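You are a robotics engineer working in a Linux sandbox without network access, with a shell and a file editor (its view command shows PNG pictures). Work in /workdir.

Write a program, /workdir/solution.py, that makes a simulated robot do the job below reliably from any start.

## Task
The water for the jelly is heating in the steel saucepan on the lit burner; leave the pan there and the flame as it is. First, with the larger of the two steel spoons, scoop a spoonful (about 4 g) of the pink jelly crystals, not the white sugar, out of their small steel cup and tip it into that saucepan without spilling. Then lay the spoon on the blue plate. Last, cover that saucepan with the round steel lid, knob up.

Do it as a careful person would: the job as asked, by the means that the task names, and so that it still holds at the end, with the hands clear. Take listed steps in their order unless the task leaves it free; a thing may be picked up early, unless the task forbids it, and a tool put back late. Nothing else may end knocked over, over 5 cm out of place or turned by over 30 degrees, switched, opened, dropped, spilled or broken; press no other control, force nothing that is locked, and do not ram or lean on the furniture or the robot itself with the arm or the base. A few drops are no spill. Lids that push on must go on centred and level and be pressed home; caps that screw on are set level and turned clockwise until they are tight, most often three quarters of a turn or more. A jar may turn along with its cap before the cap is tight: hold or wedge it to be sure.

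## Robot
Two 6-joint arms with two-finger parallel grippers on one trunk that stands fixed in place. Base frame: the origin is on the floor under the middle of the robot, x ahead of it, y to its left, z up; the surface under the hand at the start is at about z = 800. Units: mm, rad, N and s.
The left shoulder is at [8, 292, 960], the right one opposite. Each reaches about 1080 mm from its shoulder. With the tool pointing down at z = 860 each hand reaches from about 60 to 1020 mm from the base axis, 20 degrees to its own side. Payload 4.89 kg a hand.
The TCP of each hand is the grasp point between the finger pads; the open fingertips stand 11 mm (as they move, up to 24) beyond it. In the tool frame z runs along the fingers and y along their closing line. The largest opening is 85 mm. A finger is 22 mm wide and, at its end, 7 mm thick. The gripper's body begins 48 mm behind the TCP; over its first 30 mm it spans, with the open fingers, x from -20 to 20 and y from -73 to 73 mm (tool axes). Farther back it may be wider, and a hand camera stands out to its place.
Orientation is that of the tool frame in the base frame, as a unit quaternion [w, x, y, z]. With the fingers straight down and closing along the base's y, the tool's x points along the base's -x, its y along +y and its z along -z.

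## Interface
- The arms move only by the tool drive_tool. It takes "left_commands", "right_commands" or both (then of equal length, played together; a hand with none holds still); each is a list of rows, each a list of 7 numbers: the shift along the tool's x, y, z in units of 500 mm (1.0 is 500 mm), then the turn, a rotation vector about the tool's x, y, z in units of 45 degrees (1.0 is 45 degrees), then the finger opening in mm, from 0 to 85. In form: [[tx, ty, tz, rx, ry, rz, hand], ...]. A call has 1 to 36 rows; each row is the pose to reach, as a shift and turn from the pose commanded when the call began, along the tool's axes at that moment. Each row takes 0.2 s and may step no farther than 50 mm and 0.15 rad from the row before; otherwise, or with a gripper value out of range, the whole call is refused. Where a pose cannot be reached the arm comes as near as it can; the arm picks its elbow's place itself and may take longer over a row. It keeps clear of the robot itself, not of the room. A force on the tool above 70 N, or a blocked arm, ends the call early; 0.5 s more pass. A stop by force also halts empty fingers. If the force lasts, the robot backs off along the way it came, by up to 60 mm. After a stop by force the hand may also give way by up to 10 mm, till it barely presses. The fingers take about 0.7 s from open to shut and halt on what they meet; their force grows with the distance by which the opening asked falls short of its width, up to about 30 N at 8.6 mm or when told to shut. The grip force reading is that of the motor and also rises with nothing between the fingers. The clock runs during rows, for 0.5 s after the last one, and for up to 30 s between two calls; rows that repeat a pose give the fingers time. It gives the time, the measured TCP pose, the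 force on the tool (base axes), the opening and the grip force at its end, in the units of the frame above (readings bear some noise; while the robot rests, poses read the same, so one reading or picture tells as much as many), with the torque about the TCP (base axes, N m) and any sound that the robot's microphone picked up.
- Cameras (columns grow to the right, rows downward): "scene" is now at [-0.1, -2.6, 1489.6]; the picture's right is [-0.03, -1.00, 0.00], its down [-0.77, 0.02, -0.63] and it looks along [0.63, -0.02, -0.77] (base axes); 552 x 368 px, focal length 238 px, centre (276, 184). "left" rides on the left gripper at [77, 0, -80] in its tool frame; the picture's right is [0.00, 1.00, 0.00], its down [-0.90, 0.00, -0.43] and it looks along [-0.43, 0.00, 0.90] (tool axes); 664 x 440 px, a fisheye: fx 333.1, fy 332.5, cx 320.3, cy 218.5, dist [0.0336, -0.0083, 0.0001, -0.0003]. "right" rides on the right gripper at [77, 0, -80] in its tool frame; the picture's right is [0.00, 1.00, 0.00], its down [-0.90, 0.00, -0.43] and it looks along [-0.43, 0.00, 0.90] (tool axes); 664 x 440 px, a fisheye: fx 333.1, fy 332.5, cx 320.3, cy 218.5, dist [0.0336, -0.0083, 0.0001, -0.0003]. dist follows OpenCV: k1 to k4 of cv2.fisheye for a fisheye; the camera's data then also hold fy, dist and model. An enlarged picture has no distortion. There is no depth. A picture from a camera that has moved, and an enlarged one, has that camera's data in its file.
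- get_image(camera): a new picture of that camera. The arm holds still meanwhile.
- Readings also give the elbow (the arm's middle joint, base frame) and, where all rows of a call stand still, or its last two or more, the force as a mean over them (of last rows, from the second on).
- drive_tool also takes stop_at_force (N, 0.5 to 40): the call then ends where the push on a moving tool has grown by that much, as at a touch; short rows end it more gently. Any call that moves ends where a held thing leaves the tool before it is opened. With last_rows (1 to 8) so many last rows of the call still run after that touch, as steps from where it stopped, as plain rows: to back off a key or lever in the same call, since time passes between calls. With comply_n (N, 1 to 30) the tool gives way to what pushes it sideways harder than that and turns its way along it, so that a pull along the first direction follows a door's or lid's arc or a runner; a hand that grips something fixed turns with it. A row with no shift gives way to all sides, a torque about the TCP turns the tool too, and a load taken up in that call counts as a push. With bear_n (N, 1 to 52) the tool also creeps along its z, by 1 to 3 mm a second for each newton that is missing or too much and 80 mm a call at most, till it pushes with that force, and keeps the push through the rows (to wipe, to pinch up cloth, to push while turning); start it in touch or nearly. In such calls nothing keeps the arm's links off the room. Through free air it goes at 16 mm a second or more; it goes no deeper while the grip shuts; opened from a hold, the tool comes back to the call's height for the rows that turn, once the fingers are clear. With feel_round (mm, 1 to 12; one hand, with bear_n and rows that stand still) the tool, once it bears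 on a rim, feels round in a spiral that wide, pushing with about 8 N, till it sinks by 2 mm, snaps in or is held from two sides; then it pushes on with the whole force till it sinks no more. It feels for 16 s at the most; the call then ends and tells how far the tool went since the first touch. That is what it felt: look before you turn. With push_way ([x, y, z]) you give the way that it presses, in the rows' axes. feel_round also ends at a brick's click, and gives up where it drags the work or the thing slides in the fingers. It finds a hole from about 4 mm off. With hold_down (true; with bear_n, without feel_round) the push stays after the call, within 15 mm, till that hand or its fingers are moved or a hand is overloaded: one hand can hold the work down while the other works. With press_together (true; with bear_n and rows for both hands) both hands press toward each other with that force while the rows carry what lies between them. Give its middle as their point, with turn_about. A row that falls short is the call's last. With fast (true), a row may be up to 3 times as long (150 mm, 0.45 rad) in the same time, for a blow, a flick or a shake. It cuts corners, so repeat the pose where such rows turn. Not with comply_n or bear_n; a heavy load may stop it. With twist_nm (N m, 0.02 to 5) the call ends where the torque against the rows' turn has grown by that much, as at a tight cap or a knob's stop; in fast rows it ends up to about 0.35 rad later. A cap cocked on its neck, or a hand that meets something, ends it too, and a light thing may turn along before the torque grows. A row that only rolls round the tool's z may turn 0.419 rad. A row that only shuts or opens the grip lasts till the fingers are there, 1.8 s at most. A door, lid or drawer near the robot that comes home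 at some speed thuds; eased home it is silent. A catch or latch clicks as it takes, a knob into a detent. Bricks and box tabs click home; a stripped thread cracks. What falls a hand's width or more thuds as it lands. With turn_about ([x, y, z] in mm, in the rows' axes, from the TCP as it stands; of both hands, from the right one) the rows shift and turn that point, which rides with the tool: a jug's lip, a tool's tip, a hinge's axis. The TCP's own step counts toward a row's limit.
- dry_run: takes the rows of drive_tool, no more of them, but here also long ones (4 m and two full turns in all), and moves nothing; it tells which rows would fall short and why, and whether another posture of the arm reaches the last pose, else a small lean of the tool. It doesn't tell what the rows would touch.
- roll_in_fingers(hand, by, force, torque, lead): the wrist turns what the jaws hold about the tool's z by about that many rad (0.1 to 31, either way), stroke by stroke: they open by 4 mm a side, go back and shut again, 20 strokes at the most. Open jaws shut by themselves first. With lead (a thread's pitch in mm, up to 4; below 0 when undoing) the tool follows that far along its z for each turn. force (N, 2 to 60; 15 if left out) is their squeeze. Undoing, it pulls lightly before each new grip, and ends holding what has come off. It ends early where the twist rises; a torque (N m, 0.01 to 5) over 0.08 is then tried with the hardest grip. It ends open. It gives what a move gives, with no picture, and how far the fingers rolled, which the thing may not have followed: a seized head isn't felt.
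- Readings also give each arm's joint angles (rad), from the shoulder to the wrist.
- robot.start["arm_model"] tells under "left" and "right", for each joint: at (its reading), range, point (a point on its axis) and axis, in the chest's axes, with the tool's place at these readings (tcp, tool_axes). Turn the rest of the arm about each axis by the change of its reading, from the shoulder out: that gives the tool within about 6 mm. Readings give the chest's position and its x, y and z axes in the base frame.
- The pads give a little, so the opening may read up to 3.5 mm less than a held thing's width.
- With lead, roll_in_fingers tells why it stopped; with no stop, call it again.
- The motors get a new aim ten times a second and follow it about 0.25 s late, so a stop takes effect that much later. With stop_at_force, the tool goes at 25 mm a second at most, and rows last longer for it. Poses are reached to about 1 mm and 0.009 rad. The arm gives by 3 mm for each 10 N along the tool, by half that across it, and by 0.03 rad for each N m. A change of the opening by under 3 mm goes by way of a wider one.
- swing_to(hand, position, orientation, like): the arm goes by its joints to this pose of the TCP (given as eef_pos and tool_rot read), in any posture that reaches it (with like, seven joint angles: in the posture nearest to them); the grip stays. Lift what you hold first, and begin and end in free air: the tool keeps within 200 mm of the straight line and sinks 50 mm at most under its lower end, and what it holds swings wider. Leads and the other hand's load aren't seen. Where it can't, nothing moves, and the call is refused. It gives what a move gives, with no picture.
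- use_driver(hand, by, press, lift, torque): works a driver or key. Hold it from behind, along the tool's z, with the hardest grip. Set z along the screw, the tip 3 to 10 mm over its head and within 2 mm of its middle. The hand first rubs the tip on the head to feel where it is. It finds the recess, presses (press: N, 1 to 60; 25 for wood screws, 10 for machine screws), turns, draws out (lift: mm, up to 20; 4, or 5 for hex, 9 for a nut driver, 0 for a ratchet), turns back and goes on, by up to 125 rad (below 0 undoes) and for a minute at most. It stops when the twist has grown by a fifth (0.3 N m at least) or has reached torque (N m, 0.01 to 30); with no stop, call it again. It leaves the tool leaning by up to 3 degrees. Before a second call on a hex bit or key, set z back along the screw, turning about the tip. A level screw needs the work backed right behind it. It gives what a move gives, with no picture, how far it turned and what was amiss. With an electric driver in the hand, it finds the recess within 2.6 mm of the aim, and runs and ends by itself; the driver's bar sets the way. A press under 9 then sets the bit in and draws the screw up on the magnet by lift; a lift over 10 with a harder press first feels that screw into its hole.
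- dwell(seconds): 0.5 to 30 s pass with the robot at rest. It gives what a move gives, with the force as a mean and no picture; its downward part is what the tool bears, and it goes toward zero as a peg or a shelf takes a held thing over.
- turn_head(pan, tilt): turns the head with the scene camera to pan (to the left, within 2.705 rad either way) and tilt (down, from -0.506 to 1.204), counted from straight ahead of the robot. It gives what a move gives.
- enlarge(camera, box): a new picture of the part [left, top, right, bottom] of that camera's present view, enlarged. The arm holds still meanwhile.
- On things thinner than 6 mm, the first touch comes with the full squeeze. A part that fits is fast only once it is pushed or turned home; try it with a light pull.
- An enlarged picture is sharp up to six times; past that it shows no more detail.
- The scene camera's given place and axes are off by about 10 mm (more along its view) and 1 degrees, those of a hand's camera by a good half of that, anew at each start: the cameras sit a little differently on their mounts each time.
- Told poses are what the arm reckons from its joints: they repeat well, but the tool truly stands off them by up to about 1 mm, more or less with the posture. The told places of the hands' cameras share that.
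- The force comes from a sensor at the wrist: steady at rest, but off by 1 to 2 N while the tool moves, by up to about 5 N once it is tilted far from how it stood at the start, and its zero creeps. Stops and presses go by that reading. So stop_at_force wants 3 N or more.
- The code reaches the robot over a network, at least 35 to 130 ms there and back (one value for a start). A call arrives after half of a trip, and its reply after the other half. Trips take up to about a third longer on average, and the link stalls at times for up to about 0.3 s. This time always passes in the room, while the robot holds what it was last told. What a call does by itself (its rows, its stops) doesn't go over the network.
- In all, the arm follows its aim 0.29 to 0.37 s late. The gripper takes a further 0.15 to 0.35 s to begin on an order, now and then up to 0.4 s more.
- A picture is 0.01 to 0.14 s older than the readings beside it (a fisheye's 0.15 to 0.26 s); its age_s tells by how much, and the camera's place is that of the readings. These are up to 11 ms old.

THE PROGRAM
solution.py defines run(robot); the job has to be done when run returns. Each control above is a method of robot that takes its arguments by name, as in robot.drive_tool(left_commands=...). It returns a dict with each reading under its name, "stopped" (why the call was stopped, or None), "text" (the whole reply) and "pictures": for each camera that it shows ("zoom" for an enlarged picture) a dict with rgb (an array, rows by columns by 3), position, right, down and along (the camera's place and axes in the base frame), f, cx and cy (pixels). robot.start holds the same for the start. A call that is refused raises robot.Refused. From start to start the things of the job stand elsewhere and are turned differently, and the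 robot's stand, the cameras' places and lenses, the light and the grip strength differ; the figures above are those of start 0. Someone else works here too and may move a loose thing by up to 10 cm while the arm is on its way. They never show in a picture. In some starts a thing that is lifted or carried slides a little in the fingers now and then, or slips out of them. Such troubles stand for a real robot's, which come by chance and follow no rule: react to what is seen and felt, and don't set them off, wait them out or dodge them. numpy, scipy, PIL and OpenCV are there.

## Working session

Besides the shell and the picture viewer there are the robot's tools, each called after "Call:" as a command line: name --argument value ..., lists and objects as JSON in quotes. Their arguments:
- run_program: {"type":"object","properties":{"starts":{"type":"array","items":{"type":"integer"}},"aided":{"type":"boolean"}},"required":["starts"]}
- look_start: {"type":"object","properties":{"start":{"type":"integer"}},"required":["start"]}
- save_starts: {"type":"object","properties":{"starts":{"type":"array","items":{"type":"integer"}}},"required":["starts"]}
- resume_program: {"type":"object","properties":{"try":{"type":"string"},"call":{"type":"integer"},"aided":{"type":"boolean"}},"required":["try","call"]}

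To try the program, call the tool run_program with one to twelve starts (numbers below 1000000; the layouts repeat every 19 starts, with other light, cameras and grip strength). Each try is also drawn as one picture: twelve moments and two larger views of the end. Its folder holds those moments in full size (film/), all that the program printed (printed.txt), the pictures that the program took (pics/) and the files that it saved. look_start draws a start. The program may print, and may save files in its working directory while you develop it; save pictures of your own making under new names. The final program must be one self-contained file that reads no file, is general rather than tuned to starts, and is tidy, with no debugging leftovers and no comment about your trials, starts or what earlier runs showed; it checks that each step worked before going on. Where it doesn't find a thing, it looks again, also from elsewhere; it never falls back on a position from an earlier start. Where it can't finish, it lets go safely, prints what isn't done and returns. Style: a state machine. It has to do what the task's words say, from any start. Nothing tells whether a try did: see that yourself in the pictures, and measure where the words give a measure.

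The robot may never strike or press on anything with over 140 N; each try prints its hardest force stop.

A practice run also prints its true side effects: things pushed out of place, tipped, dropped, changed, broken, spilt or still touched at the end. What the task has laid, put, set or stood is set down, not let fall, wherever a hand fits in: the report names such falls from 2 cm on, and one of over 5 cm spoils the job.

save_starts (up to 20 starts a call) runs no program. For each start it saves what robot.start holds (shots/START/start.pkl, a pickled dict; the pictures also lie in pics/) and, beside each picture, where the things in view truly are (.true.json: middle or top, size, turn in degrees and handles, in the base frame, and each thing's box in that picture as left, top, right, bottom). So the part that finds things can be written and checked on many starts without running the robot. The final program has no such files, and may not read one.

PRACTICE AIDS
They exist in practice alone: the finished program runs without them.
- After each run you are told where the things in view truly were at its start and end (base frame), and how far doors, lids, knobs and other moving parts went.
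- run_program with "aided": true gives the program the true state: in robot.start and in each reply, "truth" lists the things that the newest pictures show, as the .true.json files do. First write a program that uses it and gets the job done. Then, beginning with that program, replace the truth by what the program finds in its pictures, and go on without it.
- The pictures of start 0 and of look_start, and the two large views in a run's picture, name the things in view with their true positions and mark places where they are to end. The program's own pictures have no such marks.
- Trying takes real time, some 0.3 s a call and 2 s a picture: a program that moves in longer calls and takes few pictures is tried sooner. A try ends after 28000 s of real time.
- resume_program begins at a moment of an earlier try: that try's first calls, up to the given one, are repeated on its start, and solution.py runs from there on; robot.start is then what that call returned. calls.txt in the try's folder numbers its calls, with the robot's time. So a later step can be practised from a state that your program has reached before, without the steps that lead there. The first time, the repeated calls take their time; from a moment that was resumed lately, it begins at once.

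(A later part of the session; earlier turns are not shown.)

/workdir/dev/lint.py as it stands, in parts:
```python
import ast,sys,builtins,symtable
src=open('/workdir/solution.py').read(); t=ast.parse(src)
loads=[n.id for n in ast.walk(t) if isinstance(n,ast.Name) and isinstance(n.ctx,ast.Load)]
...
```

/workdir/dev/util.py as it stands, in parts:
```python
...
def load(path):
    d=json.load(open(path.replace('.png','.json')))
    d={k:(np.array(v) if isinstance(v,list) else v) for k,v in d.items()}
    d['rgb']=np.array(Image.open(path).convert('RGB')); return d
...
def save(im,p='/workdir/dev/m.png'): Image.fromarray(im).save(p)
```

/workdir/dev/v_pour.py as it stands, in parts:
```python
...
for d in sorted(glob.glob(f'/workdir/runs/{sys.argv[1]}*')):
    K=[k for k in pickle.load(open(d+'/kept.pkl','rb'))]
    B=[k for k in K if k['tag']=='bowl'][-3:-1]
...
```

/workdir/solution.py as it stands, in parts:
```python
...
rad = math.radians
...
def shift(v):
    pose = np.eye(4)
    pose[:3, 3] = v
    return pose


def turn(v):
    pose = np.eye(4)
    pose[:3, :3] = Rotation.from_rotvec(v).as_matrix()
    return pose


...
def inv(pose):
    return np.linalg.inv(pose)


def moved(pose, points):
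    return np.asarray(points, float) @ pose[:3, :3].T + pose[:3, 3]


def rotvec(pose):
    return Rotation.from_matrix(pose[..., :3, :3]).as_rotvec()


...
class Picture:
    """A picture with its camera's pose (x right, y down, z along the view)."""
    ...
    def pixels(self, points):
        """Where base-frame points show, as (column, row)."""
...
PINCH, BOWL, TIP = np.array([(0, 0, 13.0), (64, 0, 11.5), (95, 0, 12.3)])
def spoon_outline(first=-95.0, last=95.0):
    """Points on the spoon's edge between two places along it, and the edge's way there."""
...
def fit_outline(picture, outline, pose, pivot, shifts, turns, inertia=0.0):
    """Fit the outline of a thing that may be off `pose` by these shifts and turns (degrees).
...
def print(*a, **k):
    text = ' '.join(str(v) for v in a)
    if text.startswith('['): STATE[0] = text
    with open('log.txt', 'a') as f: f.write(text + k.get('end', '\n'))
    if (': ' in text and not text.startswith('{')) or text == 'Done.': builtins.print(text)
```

```bash
cd /workdir && cat runs/027_start112/log.txt | cut -c1-250; ls runs/027_start112/pics | head -80; grep seated runs/027_*/log.txt; grep -B8 seated runs/027_start115/log.txt
```

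```text
[survey] {'cup': (0.7, array([490., 170.])), 'plate': (0.7, array([ 474., -232.])), 'lid': (0.8, array([528., 574.])), 'spoon': (0.85, array([542., -20.]))}
[find_pan] pan 0.71 [870.   52.  991.5]
[resume] [calibrate_right] view 1.0 view 1.0 view 1.0 view 1.0 calibrated [502.9 169.9 841.5] [ 0.7 -1.7  4.5] 0.38
measure pan 1.0 [867.4  50.4 991.5] [-2.6 -1.6  0. ] 0.51
[take_spoon] lying roll -2.0 0.94 0.96 spoon [549.1 -21.1 800. ] 18.8 0.94
lying roll -17.0 0.1 0.12 spoon [550.6 -34.2 800. ] 12.8 0.1
take_spoon: the spoon is not where it was
[recover] [survey] {'cup': (0.72, array([490., 170.])), 'plate': (0.73, array([ 474., -232.])), 'lid': (0.79, array([526., 574.])), 'spoon': (0.75, array([534.,  44.]))}
[resume] [take_spoon] lying roll 11.0 0.82 0.94 spoon [541.7  44.7 800. ] 33.2 0.94
lying roll 29.0 0.96 0.99 spoon [543.8  43.7 800. ] 31.2 0.96
aside -2.24
lying roll 0.0 0.92 0.92 spoon [546.   45.9 800. ] 31.2 0.92
aside 0.93
reached [-0.31  0.61  1.25]
gripped 25.0 False 6.8 [-0.3  0.1  1.3]
[relay_spoon] set down [ 0.2  0.3 11.5] [-0.9  0.2  1.4]
[take_spoon] lying roll 12.0 0.84 0.96 spoon [537.5  45.8 800. ] 15.8 0.96
lying roll 13.0 0.72 0.93 spoon [539.4  45.3 800. ] 16.1 0.93
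aside 0.41
lying roll 13.0 0.73 0.89 spoon [540.1  45.7 800. ] 16.1 0.89
aside -0.58
reached [-0.67 -0.63 -0.24]
gripped 40.0 True 7.1 [-1.2 -0.4  2. ]
in hand [-2.5 -1.1  4.9] [17.  2.  1.] 0.89 7.1
bite 16.9 3.1
[relay_spoon] set down [ 0.3  0.2 15.6] [-1.4 -0.5  2.1]
[take_spoon] lying roll 1.0 0.95 0.96 spoon [540.3  43.5 800. ] 17.7 0.95
lying roll -2.0 0.87 0.84 spoon [541.   42.9 800. ] 17.2 0.87
aside -1.64
lying roll 2.0 0.79 0.8 spoon [543.5  43.2 800. ] 18.1 0.79
aside 0.23
reached [0.75 0.21 0.17]
gripped 40.0 True 7.1 [-0.9  0.3  1.1]
in hand [-2.3 -0.2  2.1] [ 7. -1. -1.] 0.84 7.1
bite 14.4 2.2
[resume] [go_to_cup] go_to_cup: what was held has slipped out
[recover] [survey] {'cup': (0.72, array([490., 170.])), 'plate': (0.73, array([ 474., -234.])), 'lid': (0.81, array([526., 574.])), 'spoon': (0.71, array([586., 140.]))}
[resume] [take_spoon] lying roll 12.0 0.88 0.94 spoon [601.7 139.5 800. ] -139.9 0.94
measure cup 1.0 [502.8 169.3 841.5] [12.8 -0.7  0. ] 0.27
lying roll -12.0 0.65 0.73 spoon [598.7 143.9 800. ] -138.7 0.73
aside 2.71
lying roll 12.0 0.6 0.67 spoon [603.2 139.8 800. ] -140.3 0.67
take_spoon: the spoon is not where it was
[recover] [survey] {'cup': (0.74, array([490., 170.])), 'plate': (0.73, array([ 474., -234.])), 'lid': (0.81, array([526., 574.])), 'spoon': (0.71, array([588., 142.]))}
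[resume] [take_spoon] lying roll 12.0 0.82 0.93 spoon [601.9 139.4 800. ] -140.0 0.93
measure cup 1.0 [502.7 169.1 841.5] [12.7 -0.9  0. ] 0.24
lying roll -8.0 0.67 0.73 spoon [599.3 143.4 800. ] -138.8 0.73
aside 1.92
lying roll 12.0 0.57 0.69 spoon [603.6 139.9 800. ] -140.5 0.69
aside -5.67
reached [ 0.13  0.56 -0.02]
gripped 10.0 True 7.7 [ 1.  -0.2 -0.1]
in hand [ 4.5  0.  -7. ] [5. 4. 1.] 0.9 7.7
[relay_spoon] relay_spoon: what was held has slipped out
[recover] [survey] {'cup': (0.72, array([490., 170.])), 'plate': (0.73, array([ 474., -234.])), 'lid': (0.81, array([526., 574.])), 'spoon': (0.86, array([554.,  92.]))}
[resume] [take_spoon] lying roll 13.0 0.83 0.93 spoon [568.9  89.5 800. ] -145.2 0.93
lying roll 2.0 0.68 0.69 spoon [569.5  93.  800. ] -145.0 0.68
aside -0.12
lying roll -16.0 0.6 0.66 spoon [567.   97.9 800. ] -142.5 0.66
take_spoon: the spoon is not where it was
[recover] [survey] {'cup': (0.71, array([490., 170.])), 'plate': (0.73, array([ 474., -234.])), 'lid': (0.81, array([526., 574.])), 'spoon': (0.86, array([554.,  92.]))}
[resume] [take_spoon] lying roll 13.0 0.83 0.94 spoon [568.5  89.6 800. ] -145.2 0.94
lying roll -3.0 0.69 0.69 spoon [569.2  93.1 800. ] -145.2 0.69
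aside 0.01
lying roll 5.0 0.61 0.63 spoon [570.8  93.9 800. ] -145.2 0.61
take_spoon: the spoon is not where it was
[recover] [survey] {'cup': (0.73, array([490., 170.])), 'plate': (0.73, array([ 474., -232.])), 'lid': (0.81, array([528., 574.])), 'spoon': (0.86, array([554.,  92.]))}
[resume] [take_spoon] lying roll 12.0 0.84 0.94 spoon [568.4  89.8 800. ] -145.2 0.94
lying roll -4.0 0.68 0.68 spoon [569.4  93.2 800. ] -145.0 0.68
aside -0.57
lying roll -17.0 0.59 0.66 spoon [566.7  97.9 800. ] -142.5 0.66
take_spoon: the spoon is not where it was
[recover] [survey] {'cup': (0.73, array([490., 170.])), 'plate': (0.73, array([ 474., -232.])), 'lid': (0.81, array([528., 574.])), 'spoon': (0.86, array([554.,  92.]))}
[resume] [take_spoon] lying roll 12.0 0.86 0.92 spoon [568.2  89.7 800. ] -145.3 0.92
lying roll -1.0 0.68 0.7 spoon [569.2  93.1 800. ] -145.1 0.68
aside 0.05
lying roll 3.0 0.6 0.61 spoon [570.8  93.9 800. ] -145.3 0.6
take_spoon: the spoon is not where it was
[recover] [survey] {'cup': (0.71, array([490., 170.])), 'plate': (0.73, array([ 474., -232.])), 'lid': (0.81, array([528., 574.])), 'spoon': (0.86, array([554.,  92.]))}
[resume] [take_spoon] lying roll 12.0 0.83 0.92 spoon [568.5  89.6 800. ] -145.2 0.92
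lying roll -1.0 0.69 0.69 spoon [569.5  92.7 800. ] -145.2 0.69
aside 0.09
lying roll -16.0 0.61 0.66 spoon [570.8  93.9 800. ] -145.2 0.61
take_spoon: the spoon is not where it was
[recover] [survey] {'cup': (0.72, array([490., 170.])), 'plate': (0.73, array([ 474., -234.])), 'lid': (0.81, array([528., 574.])), 'spoon': (0.86, array([554.,  92.]))}
[resume] [take_spoon] lying roll 12.0 0.84 0.95 spoon [568.5  89.6 800. ] -145.2 0.95
lying roll 1.0 0.69 0.7 spoon [569.3  92.9 800. ] -145.2 0.69
aside -0.13
lying roll -14.0 0.6 0.67 spoon [567.4  97.3 800. ] -142.8 0.67
take_spoon: the spoon is not where it was
[give_up] Not done: tip the crystals into the pan; lay the spoon on the plate; cover the pan
000_left.json
000_left.png
000_right.json
000_right.png
000_scene.json
000_scene.png
002_right.json
002_right.png
005_left.json
005_left.png
009_right.json
009_right.png
013_zoom.json
013_zoom.png
015_zoom.json
015_zoom.png
019_zoom.json
019_zoom.png
022_zoom.json
022_zoom.png
023_zoom.json
023_zoom.png
025_zoom.json
025_zoom.png
028_zoom.json
028_zoom.png
032_zoom.json
032_zoom.png
037_right.json
037_right.png
040_left.json
040_left.png
044_zoom.json
044_zoom.png
047_zoom.json
047_zoom.png
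051_zoom.json
051_zoom.png
062_zoom.json
062_zoom.png
066_zoom.json
066_zoom.png
070_zoom.json
070_zoom.png
074_zoom.json
074_zoom.png
083_zoom.json
083_zoom.png
087_zoom.json
087_zoom.png
091_zoom.json
091_zoom.png
095_zoom.json
095_zoom.png
102_right.json
102_right.png
105_left.json
105_left.png
109_zoom.json
109_zoom.png
110_zoom.json
110_zoom.png
112_zoom.json
112_zoom.png
116_zoom.json
116_zoom.png
120_right.json
120_right.png
123_left.json
123_left.png
126_zoom.json
126_zoom.png
127_zoom.json
127_zoom.png
130_zoom.json
130_zoom.png
133_zoom.json
133_zoom.png
137_zoom.json
137_zoom.png
runs/027_start109/log.txt:[check_lid] seated [ 0.5  1.2 -2. ] [0.3 0.  0. ] 0.84
runs/027_start110/log.txt:[check_lid] seated [ 0.5 -0.3 -2. ] [0. 0. 0.] 0.89
runs/027_start111/log.txt:[check_lid] seated [ 0.3 -0.3 -2. ] [0.8 0.3 0. ] 0.9
runs/027_start113/log.txt:[check_lid] seated [ 0.3  0.5 -2. ] [-0.3 -0.9 -0. ] 0.82
runs/027_start114/log.txt:[check_lid] seated [-0.   0.5 -2. ] [ 0.3 -0.6 -0. ] 0.84
runs/027_start115/log.txt:[check_lid] seated [-0.8  0.8 -2. ] [ 0.  -0.3  0. ] 0.85
runs/027_start116/log.txt:[check_lid] seated [ 0.  -0.3 -2. ] [-0.3 -0.6 -0. ] 0.85
runs/027_start117/log.txt:[check_lid] seated [ 0.   1.2 -2. ] [0.6 0.3 0. ] 0.92
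runs/027_start118/log.txt:[check_lid] seated [ 0.   0.3 -2. ] [ 0.  -0.3  0. ] 0.85
runs/027_start119/log.txt:[check_lid] seated [ 1.1  0.9 -2. ] [0.3 0.  0. ] 0.86
runs/027_start120/log.txt:[check_lid] seated [ 0.3 -0.8 -2. ] [0.3 0.3 0. ] 0.89
measure pan 1.0 [912.9   3.3 991.5] [-3.5  1.   0. ] 1.26
[take_lid] measure lid 0.8 [528.1 298.5 804.7] [ 0.6 -0.8  0. ] 0.03
gripped -110.0 31.2 [-2.5 -3.7 -0.9]
lid in hand [ 0.   0.8 -0. ] [-0. -0.  0.] 1.0 31.2
[cover] cover 1.8821494306233706 -59.99999999999999
lid in hand [-2.2  0.7 -2.8] [ 4.4 -0.9 -0. ] 1.0 30.8
lid in hand [-1.8  0.8 -3.9] [ 4.  -1.3 -0. ] 0.94 30.8
set down [-0.  -0.1  9.8] [ 0.5 -4.  -1.5]
[check_lid] seated [-0.8  0.8 -2. ] [ 0.  -0.3  0. ] 0.85
```

View /workdir/runs/027_start112/film.png

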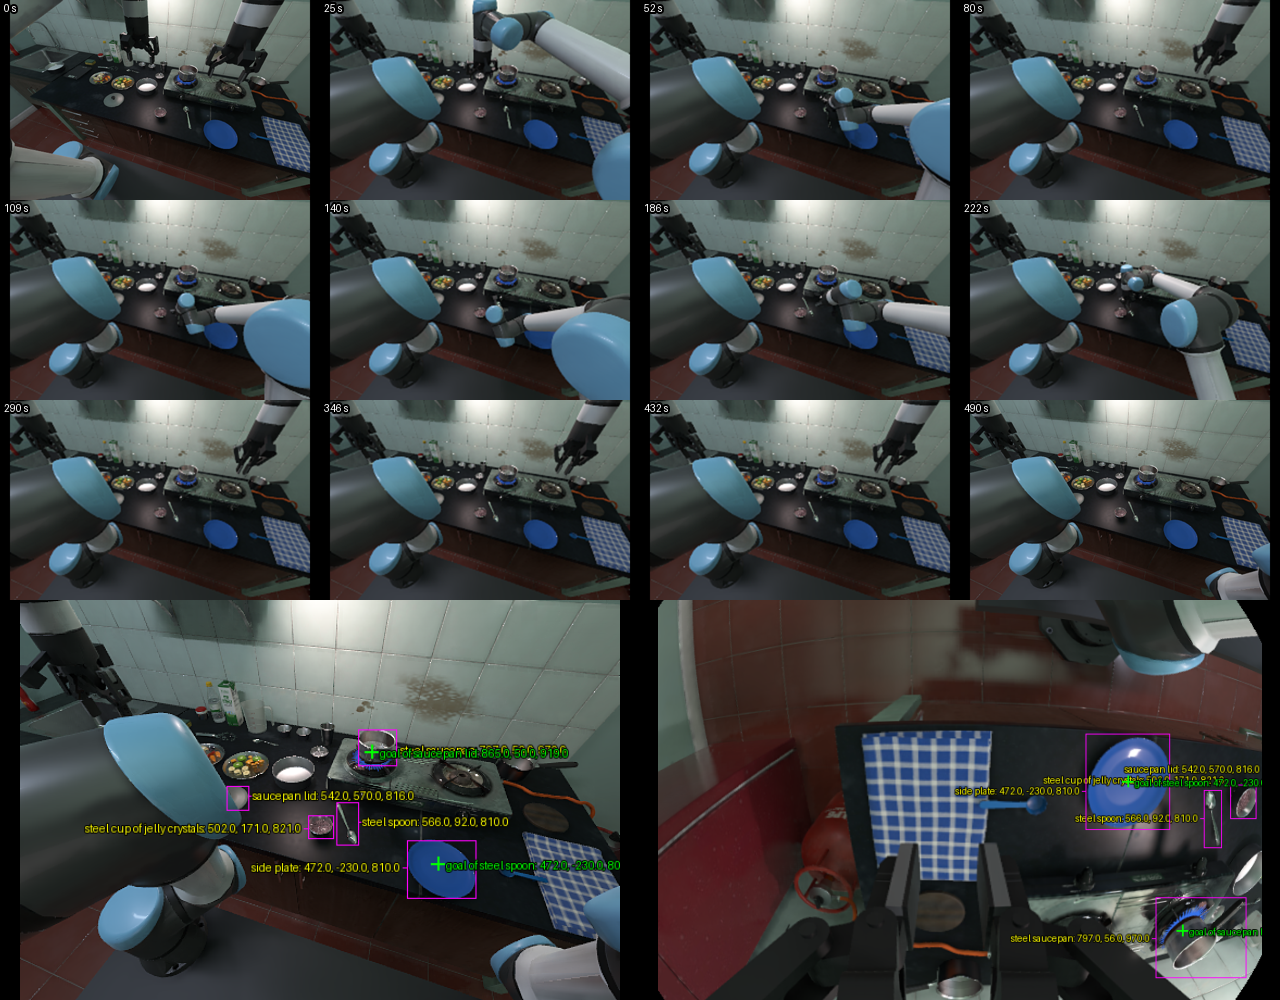

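```bash
cd /workdir && cat > dev/v_lying.py <<'EOF'
import sys,glob,pickle,numpy as np,cv2
sys.path.insert(0,'/workdir')
from PIL import Image
import importlib.util
spec=importlib.util.spec_from_file_location('S','/workdir/solution.py'); S=importlib.util.module_from_spec(spec); spec.loader.exec_module(S)
d=sys.argv[1]; K=[k for k in pickle.load(open(d+'/kept.pkl','rb')) if k['tag']=='lying']
print(len(K))
idx=[int(a) for a in sys.argv[2:]]
ims=[]
for i in idx:
    k=K[i]; p=S.Picture(k,k['corr']); im=np.asarray(k['rgb']).copy()
    pts=p.pixels(S.moved(k['spoon'],S.spoon_outline()[0]))
    for u,v in pts: cv2.circle(im,(int(u),int(v)),1,(0,255,0),-1)
    im=cv2.resize(im,(520,int(520*im.shape[0]/im.shape[1]))); im=np.pad(im[:520],((0,max(0,520-im.shape[0])),(0,0),(0,0)))
    cv2.putText(im,str(i),(4,18),0,0.6,(255,255,0),2); ims.append(im)
while len(ims)%3: ims.append(0*ims[0])
Image.fromarray(np.vstack([np.hstack(ims[i:i+3]) for i in range(0,len(ims),3)])).save('/tmp/ly.png')
EOF
python3 dev/v_lying.py runs/027_start112 11 12 13 17 18 19
```

```text
35
```

View /tmp/ly.png

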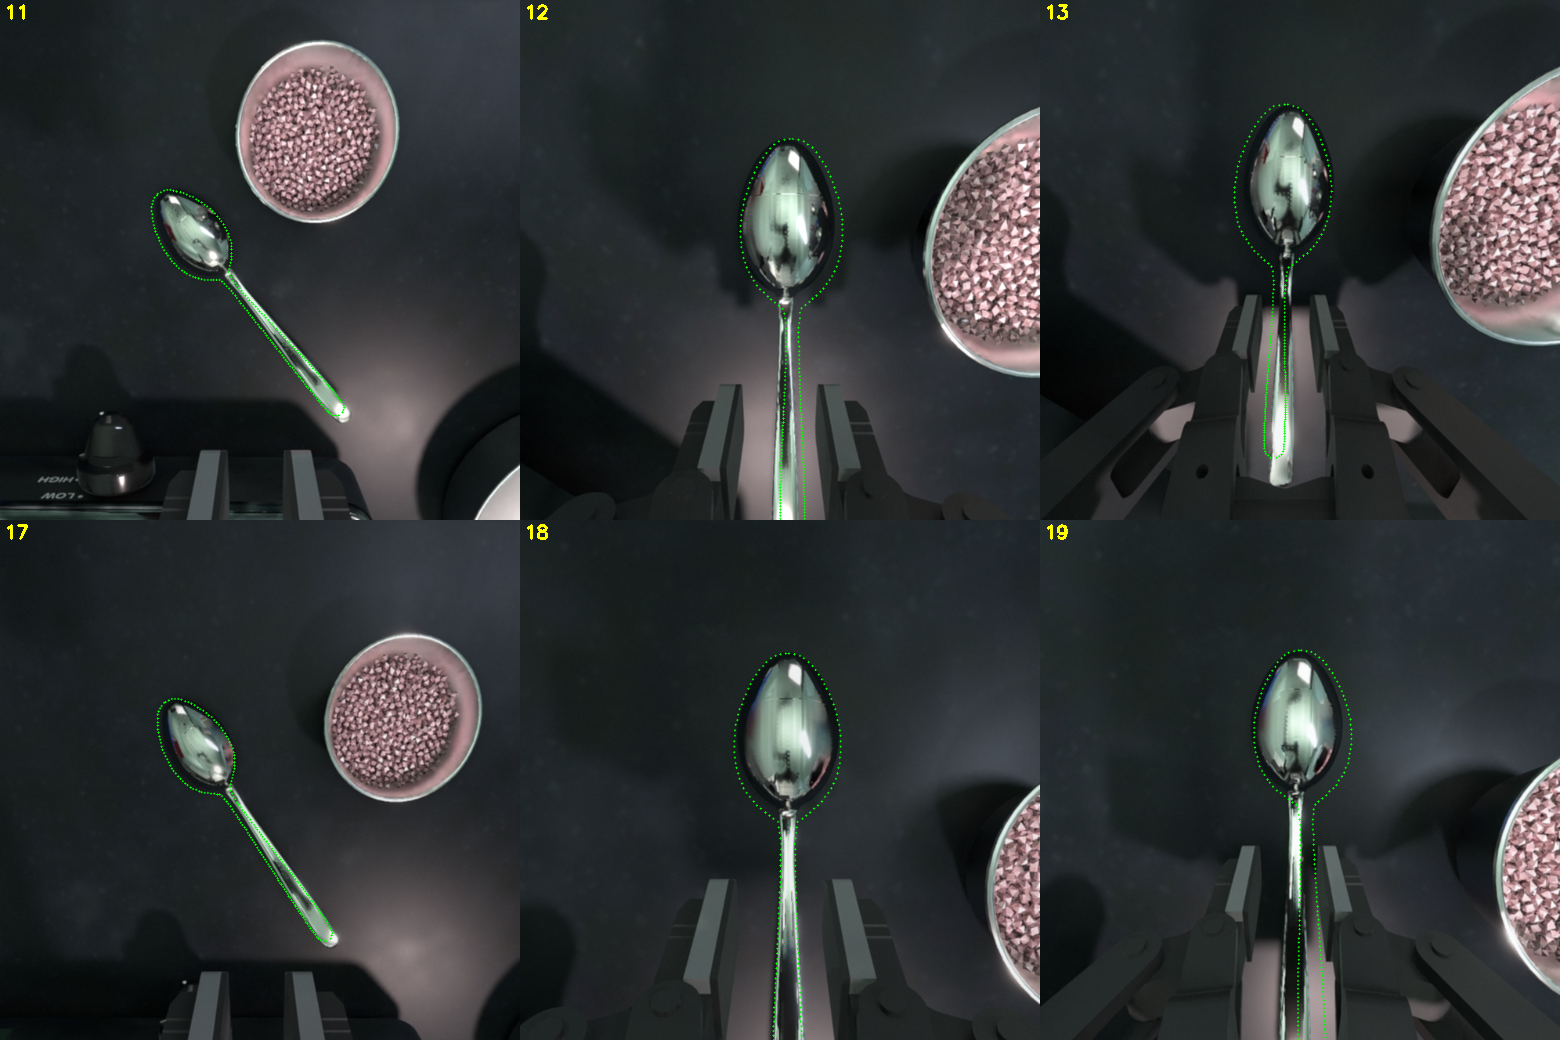

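```bash
cd /workdir && grep -h "slipped out\|fingers are empty" runs/02*/printed.txt runs/01[5-9]*/printed.txt | sort | uniq -c; ls -d runs/02* runs/01[5-9]* | wc -l
cat > dev/t_flipfit.py <<'EOF'
import sys,glob,pickle,numpy as np,cv2
sys.path.insert(0,'/workdir')
from PIL import Image
from solution import *
import solution as S
S.print=lambda *a,**k: None
K=[k for k in pickle.load(open('runs/027_start112/kept.pkl','rb')) if k['tag']=='lying']
ims=[]
for i in (11,12,13,17,18,19):
    k=K[i]; p=Picture(k,k['corr'])
    pose=K[11 if i<17 else 17]['spoon']@shift((0,0,17.5))@turn(rad(3.3)*Y)@turn(math.pi*X)
    ol=spoon_outline() if i in (11,17) else spoon_outline(-10)
    pose,s=fit_outline(p,ol,pose,0*Z,(8,8,0),(0,0,5))
    pose2,s2=fit_outline(p,ol,pose,BOWL,(2,3,3),(15,4,2))
    print(i,round(s,2),pose[:3,3].round(1),round(s2,2),moved(pose2,[(-94,0,2.5),(26,0,16.5),(95,0,12.5),(62,19.7,11.5),(62,-19.7,11.5)]).round(1)[:,2]-800, np.degrees(rotvec(inv(pose)@pose2)).round(1))
    im=np.asarray(k['rgb']).copy(); im=(255*(im/255.)**0.6).astype(np.uint8)
    for u,v in p.pixels(moved(pose2,spoon_outline()[0])): cv2.circle(im,(int(u),int(v)),1,(0,255,0),-1)
    ims.append(cv2.resize(im,(520,520)))
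Image.fromarray(np.vstack([np.hstack(ims[i:i+3]) for i in range(0,len(ims),3)])).save('/tmp/ly.png')
EOF
python3 dev/t_flipfit.py
```

```text
      1     raise Trouble(f"{self.side} arm: what it held has slipped out")
      1 <run_path>.Trouble: left arm: what it held has slipped out
      3 cover: what was held has slipped out
      1 go_to_cup: right arm: what it held has slipped out
      2 go_to_cup: what was held has slipped out
      1 pour: what was held has slipped out
      1 recover: right arm: what it held has slipped out
      1 relay_spoon: right arm: what it held has slipped out
      1 relay_spoon: what was held has slipped out
      3 scoop: right arm: what it held has slipped out
      6 take_lid: what was held has slipped out
      3 take_spoon: right arm: the fingers are empty
      3 take_spoon: right arm: what it held has slipped out
      6 take_spoon: what was held has slipped out
      1 weigh: right arm: what it held has slipped out
68
```

View /tmp/ly.png

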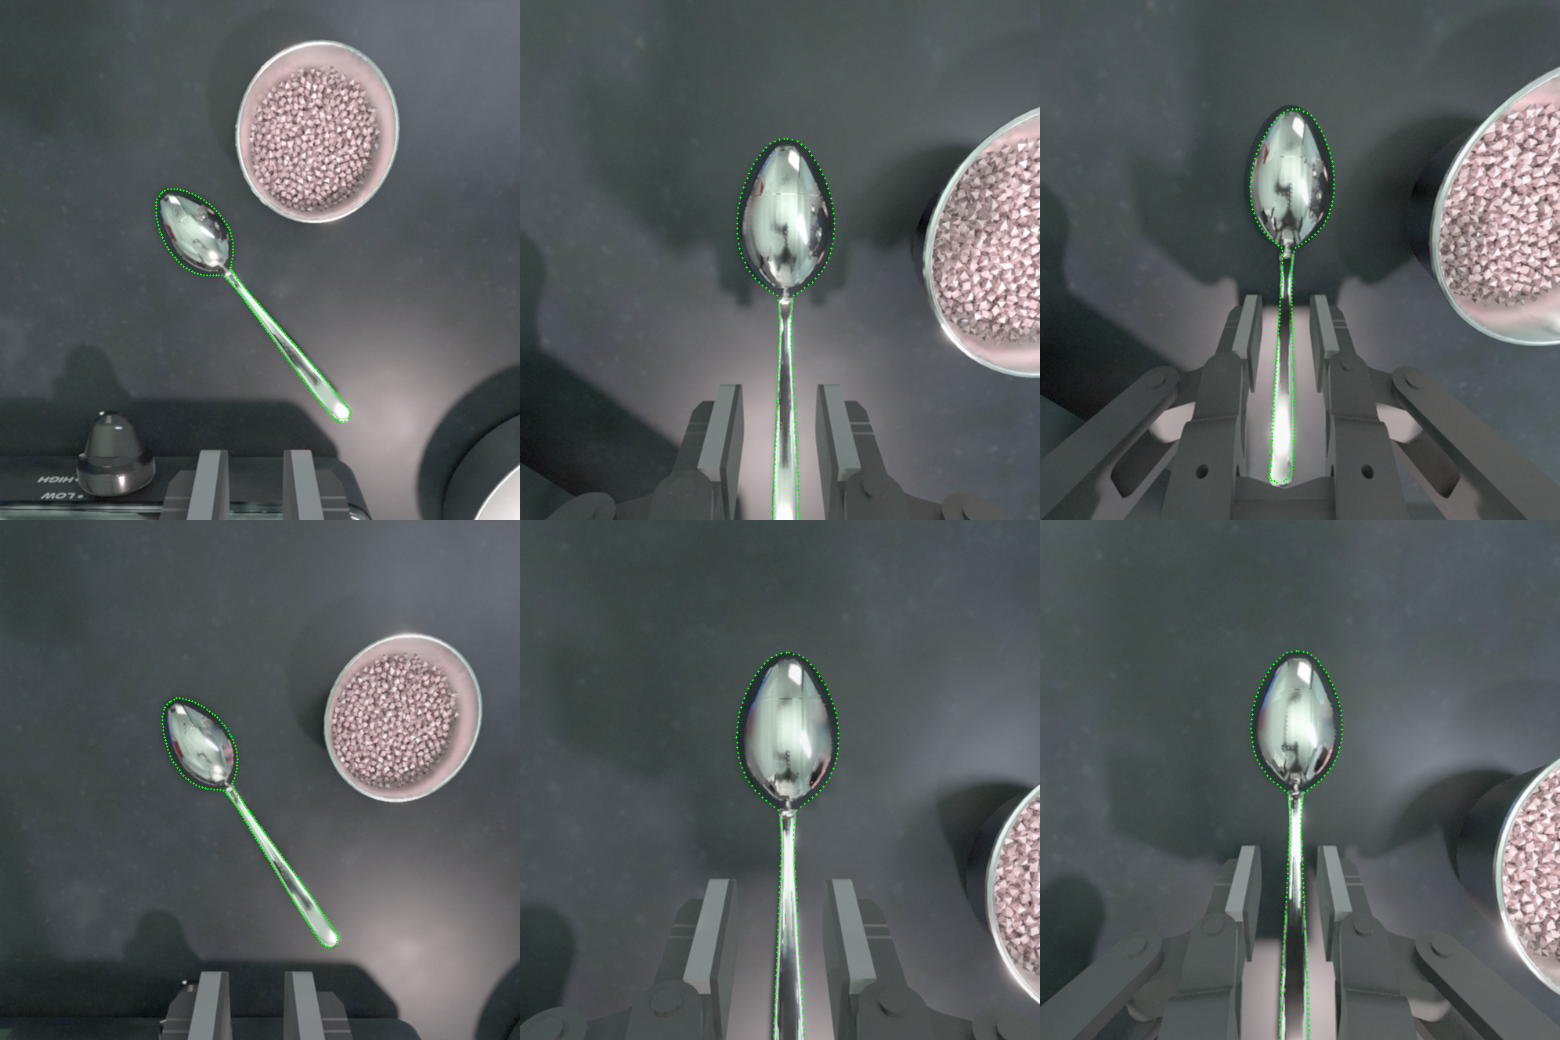

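```bash
cd /workdir && rm -f log.txt kept.pkl && cat > dev/t_flipfit2.py <<'EOF'
import sys,glob,pickle,numpy as np,cv2,builtins,time
sys.path.insert(0,'/workdir')
from solution import *
import solution as S
S.print=lambda *a,**k: None
print=builtins.print
from multiprocessing import Pool
OVER=shift((0,0,17.5))@turn(rad(3.3)*Y)@turn(math.pi*X)
def job(d):
    out=[]
    K=[k for k in pickle.load(open(d+'/kept.pkl','rb')) if k['tag']=='lying']
    for i,k in enumerate(K):
        p=Picture(k,k['corr']); dist=np.linalg.norm(p.pose[:3,3]-k['spoon'][:3,3])
        if dist<250: continue
        ol=spoon_outline()
        up,s0=fit_outline(p,ol,k['spoon'],0*Z,(8,8,0),(0,0,5))
        ask,s1=fit_outline(p,ol,up,0*Z,(2,4,0),(19,0,2))
        ov,s2=fit_outline(p,ol,k['spoon']@OVER,0*Z,(8,8,0),(0,0,5))
        ov2,s3=fit_outline(p,ol,ov,BOWL,(2,3,3),(15,4,2))
        out.append((d[-12:],i,k['state'],round(dist),round(s0,2),round(s1,2),round(s2,2),round(s3,2),(moved(ov2,[(-94,0,2.5),(26,0,16.5),(95,0,12.5),(62,19.7,11.5),(62,-19.7,11.5)])[:,2]-800).round(0).tolist() if s2>s0 else ''))
    return out
if __name__=='__main__':
    with Pool(4) as P:
        R=sum(P.map(job,sorted(glob.glob('runs/02[3457]*'))),[])
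    for r in sorted(R,key=lambda r:r[4]-r[6])[:30]: print(*r)
    print(len(R))
EOF
nproc; timeout 560 python3 dev/t_flipfit2.py
```

```text
2
027_start112 20 [take_spoon] 310 0.84 0.94 0.99 0.99 [19.0, -0.0, 1.0, 2.0, 4.0]
027_start112 14 [take_spoon] 311 0.83 0.93 0.96 0.97 [20.0, 0.0, 1.0, 4.0, 4.0]
027_start112 17 [take_spoon] 309 0.84 0.93 0.97 0.98 [19.0, 0.0, 1.0, 2.0, 5.0]
027_start112 23 [take_spoon] 310 0.86 0.88 0.99 0.99 [18.0, -0.0, 1.0, 2.0, 5.0]
027_start112 29 [take_spoon] 309 0.84 0.91 0.97 0.98 [18.0, -1.0, 0.0, 1.0, 4.0]
027_start112 32 [take_spoon] 309 0.86 0.88 0.99 0.98 [19.0, -0.0, 1.0, 2.0, 4.0]
027_start112 26 [take_spoon] 309 0.85 0.92 0.97 0.98 [18.0, 0.0, 2.0, 3.0, 5.0]
027_start112 11 [take_spoon] 309 0.86 0.88 0.97 0.97 [22.0, 1.0, 0.0, 3.0, 4.0]
025_start105 3 [take_spoon] 306 0.83 0.97 0.88 0.93 [22.0, 4.0, 6.0, 13.0, 3.0]
027_start118 6 [take_spoon] 309 0.76 0.98 0.8 0.88 [13.0, 0.0, 4.0, -1.0, 11.0]
/023_start96 9 [take_spoon] 322 0.83 0.82 0.86 0.93 [17.0, 3.0, 7.0, 12.0, 4.0]
027_start112 5 [take_spoon] 308 0.85 0.95 0.88 0.91 [10.0, 1.0, 7.0, 14.0, 1.0]
027_start119 8 [take_spoon] 312 0.84 0.98 0.87 0.92 [18.0, 4.0, 7.0, 14.0, 1.0]
/024_start90 3 [take_spoon] 307 0.8 0.95 0.82 0.92 [11.0, -3.0, 0.0, 9.0, -6.0]
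023_start101 3 [take_spoon] 308 0.77 0.97 0.78 0.9 [14.0, 2.0, 6.0, 1.0, 13.0]
/024_start84 3 [take_spoon] 313 0.83 0.97 0.84 0.93 [12.0, -3.0, -2.0, 9.0, -9.0]
/024_start92 3 [take_spoon] 304 0.88 0.95 0.89 0.92 [16.0, 2.0, 5.0, 12.0, 1.0]
027_start113 3 [take_spoon] 313 0.88 0.96 0.89 0.93 [11.0, -1.0, 4.0, 10.0, -1.0]
027_start112 2 [take_spoon] 309 0.81 0.95 0.82 0.88 [3.0, -5.0, 1.0, 9.0, -8.0]
/023_start96 15 [take_spoon] 323 0.5 0.51 0.5 0.53 
/023_start96 16 [take_spoon] 326 0.48 0.48 0.48 0.52 
/023_start96 17 [take_spoon] 325 0.5 0.55 0.5 0.55 [22.0, -4.0, -7.0, -10.0, 4.0]
/024_start84 6 [take_spoon] 314 0.81 0.95 0.81 0.93 
/024_start84 11 [take_spoon] 314 0.82 0.96 0.81 0.92 
/023_start96 19 [take_spoon] 323 0.49 0.54 0.48 0.54 
/023_start96 18 [take_spoon] 323 0.47 0.56 0.45 0.55 
025_start106 3 [take_spoon] 306 0.9 0.98 0.88 0.94 
027_start110 2 [take_spoon] 317 0.89 0.9 0.86 0.92 
/024_start95 4 [take_spoon] 317 0.87 0.95 0.83 0.89 
/024_start95 5 [take_spoon] 318 0.86 0.94 0.82 0.88 
137
```

```bash
cd /workdir && ls dev runs | head -220 | paste -sd' ' | fold -w 220; cat dev/x_rare.py; cat dev/t_mc.py | head -40; sed -n '95,104p;134,140p;195,200p' runs/027_start112/calls.txt | cut -c1-200; cat runs/027_start112/printed.txt | head -3
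```

```text
dev: base.py build.sh corr.pkl corr2.pkl count.py dg.sh e1.py e2.py e2run.py e3run.py e4run.py final.sh lg.sh lint.py m.png mkset.py mont.py sc0.png sc1.png sc2.png set.pkl sol_v1.py src_v2 src_v3 src_v4 src_v5 src_v6 sr
c_v7 src_v7pre summ.py t_84.py t_95.py t_all.py t_cal.py t_cal2.py t_clut.py t_est.py t_est2.py t_est3.py t_est4.py t_fail.py t_find.py t_fing.py t_fit.py t_flipfit.py t_flipfit2.py t_hand.py t_hand2.py t_lean.py t_lidh.
py t_lidv.py t_mc.py t_pan.py t_plan.py t_roll.py t_root.py t_six.py t_tr.py t_tr2.py t_z.py t_z2.py u2.py util.py v_bowl.py v_loads.py v_lying.py v_pour.py x_collect.py x_load.py x_log.py x_mass.py x_rare.py  runs: 002_
start0 003_start0 004_start0 005_start0 006_start0 007_start0 007_start1 007_start11 007_start14 007_start17 007_start2 007_start3 007_start6 007_start8 007_start9 008_start0 009_start19 009_start2 010_start21 010_start2
2 010_start23 010_start26 011_start20 011_start21 011_start22 011_start25 011_start26 011_start28 011_start30 011_start32 012_start38 012_start39 012_start44 012_start45 012_start47 012_start49 013_start1 014_start0 015_
start38 016_start39 017_start38 018_start38 019_start57 019_start59 019_start62 019_start67 019_start73 019_start75 020_start75 021_start76 021_start77 021_start78 021_start79 021_start80 021_start81 021_start82 021_star
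t83 022_start76 022_start77 022_start79 022_start80 022_start82 023_start101 023_start84 023_start85 023_start86 023_start87 023_start88 023_start89 023_start96 024_start84 024_start90 024_start91 024_start92 024_start93
 024_start94 024_start95 024_start96 025_start100 025_start102 025_start103 025_start104 025_start105 025_start106 025_start107 025_start108 025_start95 025_start97 025_start98 025_start99 026_start1 026_start10 026_star
t14 026_start2 027_start109 027_start110 027_start111 027_start112 027_start113 027_start114 027_start115 027_start116 027_start117 027_start118 027_start119 027_start120


class Lab(Job):
    def plan_pickup(self):
        n = self.visits[self.take_spoon]
        if n in (1, 2):
            return None, None
        if n == 3:
            for lean in (25, 10, -5, 40, -20):
                grasp = spoon_grasp(rad(lean), 58) @ turn(math.pi * Z)
                if self.can_pinch(self.spoon, grasp, 2.5):
                    for spot in itertools.islice(self.free_spots(), 8, 30):
                        if self.plan_pinch(spot, grasp, 8):
                            return grasp, spot
        return Job.plan_pickup(self)

    def plan_drag(self):
        real = self.free_spots
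        n = self.visits[self.take_spoon]
        self.free_spots = lambda: (s for s in real() if gap(s, self.spoon)[0] > 45 and (gap(s, self.spoon)[1] > 0.2) == (n == 2))
        try:
            return Job.plan_drag(self)
        finally:
            del self.free_spots

    def fit_to_scoop(self, most_roll=14):
        if self.loaded and not self.visits[self.unload]:
            return False
        return Job.fit_to_scoop(self, most_roll)

    def unload(self):
        state = Job.unload(self)
        self.see_spoonful()
        return state

    def lay_spoon(self):
        return self.give_up


def run(robot):
    Lab(robot).work()
from t_plan import *
import builtins
def fake(j,s):
    for arm in (j.right,j.left):
        def follow(path,opening=None,arm=arm,**k):
            if opening is not None: arm.opening=opening
            arm.pose=path[-1]; arm.rows=getattr(arm,'rows',0)+len(path)
        arm.follow=follow
    j.room.arms['left']=j.left.body(j.left.model.joints(plumb(340,600,1250)),hand_spheres(85))[0]
    class O:
        def clutter(self): return None
        def at(self,l,p): return np.zeros(len(p),bool)
    j.overview=O()
    if s in STARTS:
        o=Overview(Picture(views(s)['survey_r'],np.eye(4)),(230,-720),(840,400)); c=o.clutter()
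        old=moved(j.spoon,SPOON_SPHERES[:,:3]); c&=rod_distance(o.grid+810*Z,old[0],old[-1])>55
        o.clutter=lambda: c; j.overview=o
def trial(s,rng,mover):
    j=job_for(s); fake(j,s); a=j.right; j.room.pan+=(*rng.normal(0,2,2),0)
    if mover:
        while True:
            d=rng.uniform(30,100)*heading(rng.uniform(0,6.3)); p=frame(j.spoon[:3,3]+d,yaw_of(j.spoon)+rng.uniform(-.5,.5))
            pts=carried(SPOON_SPHERES,p)
            if (j.room.distance(pts[:,:3],('counter',))-pts[:,3]).min()>2 and p[0,3]>j.room.pan[0]-440: j.spoon=p; break
    else: j.spoon=j.spoon@frame((*rng.normal(0,1,2),0),rng.normal(0,.01))
    a.pose=plumb(480,-160,1260); stage='look'; note=''; start=(j.spoon[:2,3].round(),round(np.degrees(yaw_of(j.spoon))))
    try:
        for n in range(3):
            j.look(a,moved(j.spoon,PINCH),300); stage=f'plan{n}'
            t=time.time(); grasp,spot=j.plan_pickup()
            if grasp is None:
                path,spot=j.plan_drag(); e=inv(j.spoon)@spot; note+=f" DRAG(d{np.linalg.norm(e[:3,3]):.0f} a{np.degrees(yaw_of(e)):.0f} lean{np.degrees(math.acos(min(1,-path[0][2,2]))):.0f} {time.time()-t:.0f}s)"
                a.pose=shift(60*Z)@path[-1]; a.opening=15; j.spoon=spot@frame((*rng.normal(0,2,2),0),rng.normal(0,.03)); continue
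            p=j.plan_pinch(j.spoon,grasp); a.travel(p.way_out[-1],opening=p.opening)
            a.hold(inv(grasp),SPOON_SPHERES); a.opening=pinched(grasp)[1]; a.pose=p.way_out[-1]
            if spot is None: break
            stage='relay'; a.rows=0; a.travel(shift(45*Z)@a.holding(spot)); e=inv(j.spoon)@spot
            note+=f" relay(x{pinched(grasp)[0]:.0f} l{np.degrees(math.asin(grasp[0,2])):.0f}{'F'*int(grasp[0,0]<0)} d{np.linalg.norm(e[:3,3]):.0f} a{np.degrees(yaw_of(e)):.0f} r{a.rows} {time.time()-t:.0f}s)"
            a.let_go(); a.opening=24; a.pose=shift(15*Z)@a.pose; j.spoon=spot@frame((*rng.normal(0,1.5,2),0),rng.normal(0,.015)); stage='look2'
        else: raise Trouble('loop')
95 230.0 s drive_tool
96 230.1 s get_image
97 237.7 s drive_tool
98 237.9 s get_image
99 244.9 s drive_tool
100 248.2 s drive_tool
101 248.3 s enlarge
102 249.9 s enlarge
103 254.1 s drive_tool
104 254.2 s enlarge
134 327.9 s drive_tool
135 328.0 s enlarge
136 333.1 s drive_tool
137 333.1 s enlarge
138 335.0 s drive_tool
139 338.5 s drive_tool
140 338.5 s enlarge
195 481.6 s drive_tool
196 481.6 s enlarge
197 488.8 s drive_tool
198 490.1 s drive_tool
take_spoon: the spoon is not where it was
go_to_cup: what was held has slipped out
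take_spoon: the spoon is not where it was
```

Call:
save_starts --starts '[112]'

```text
shots/112: start.pkl, pics/000_scene.true.json, pics/000_right.true.json, pics/000_left.true.json
```

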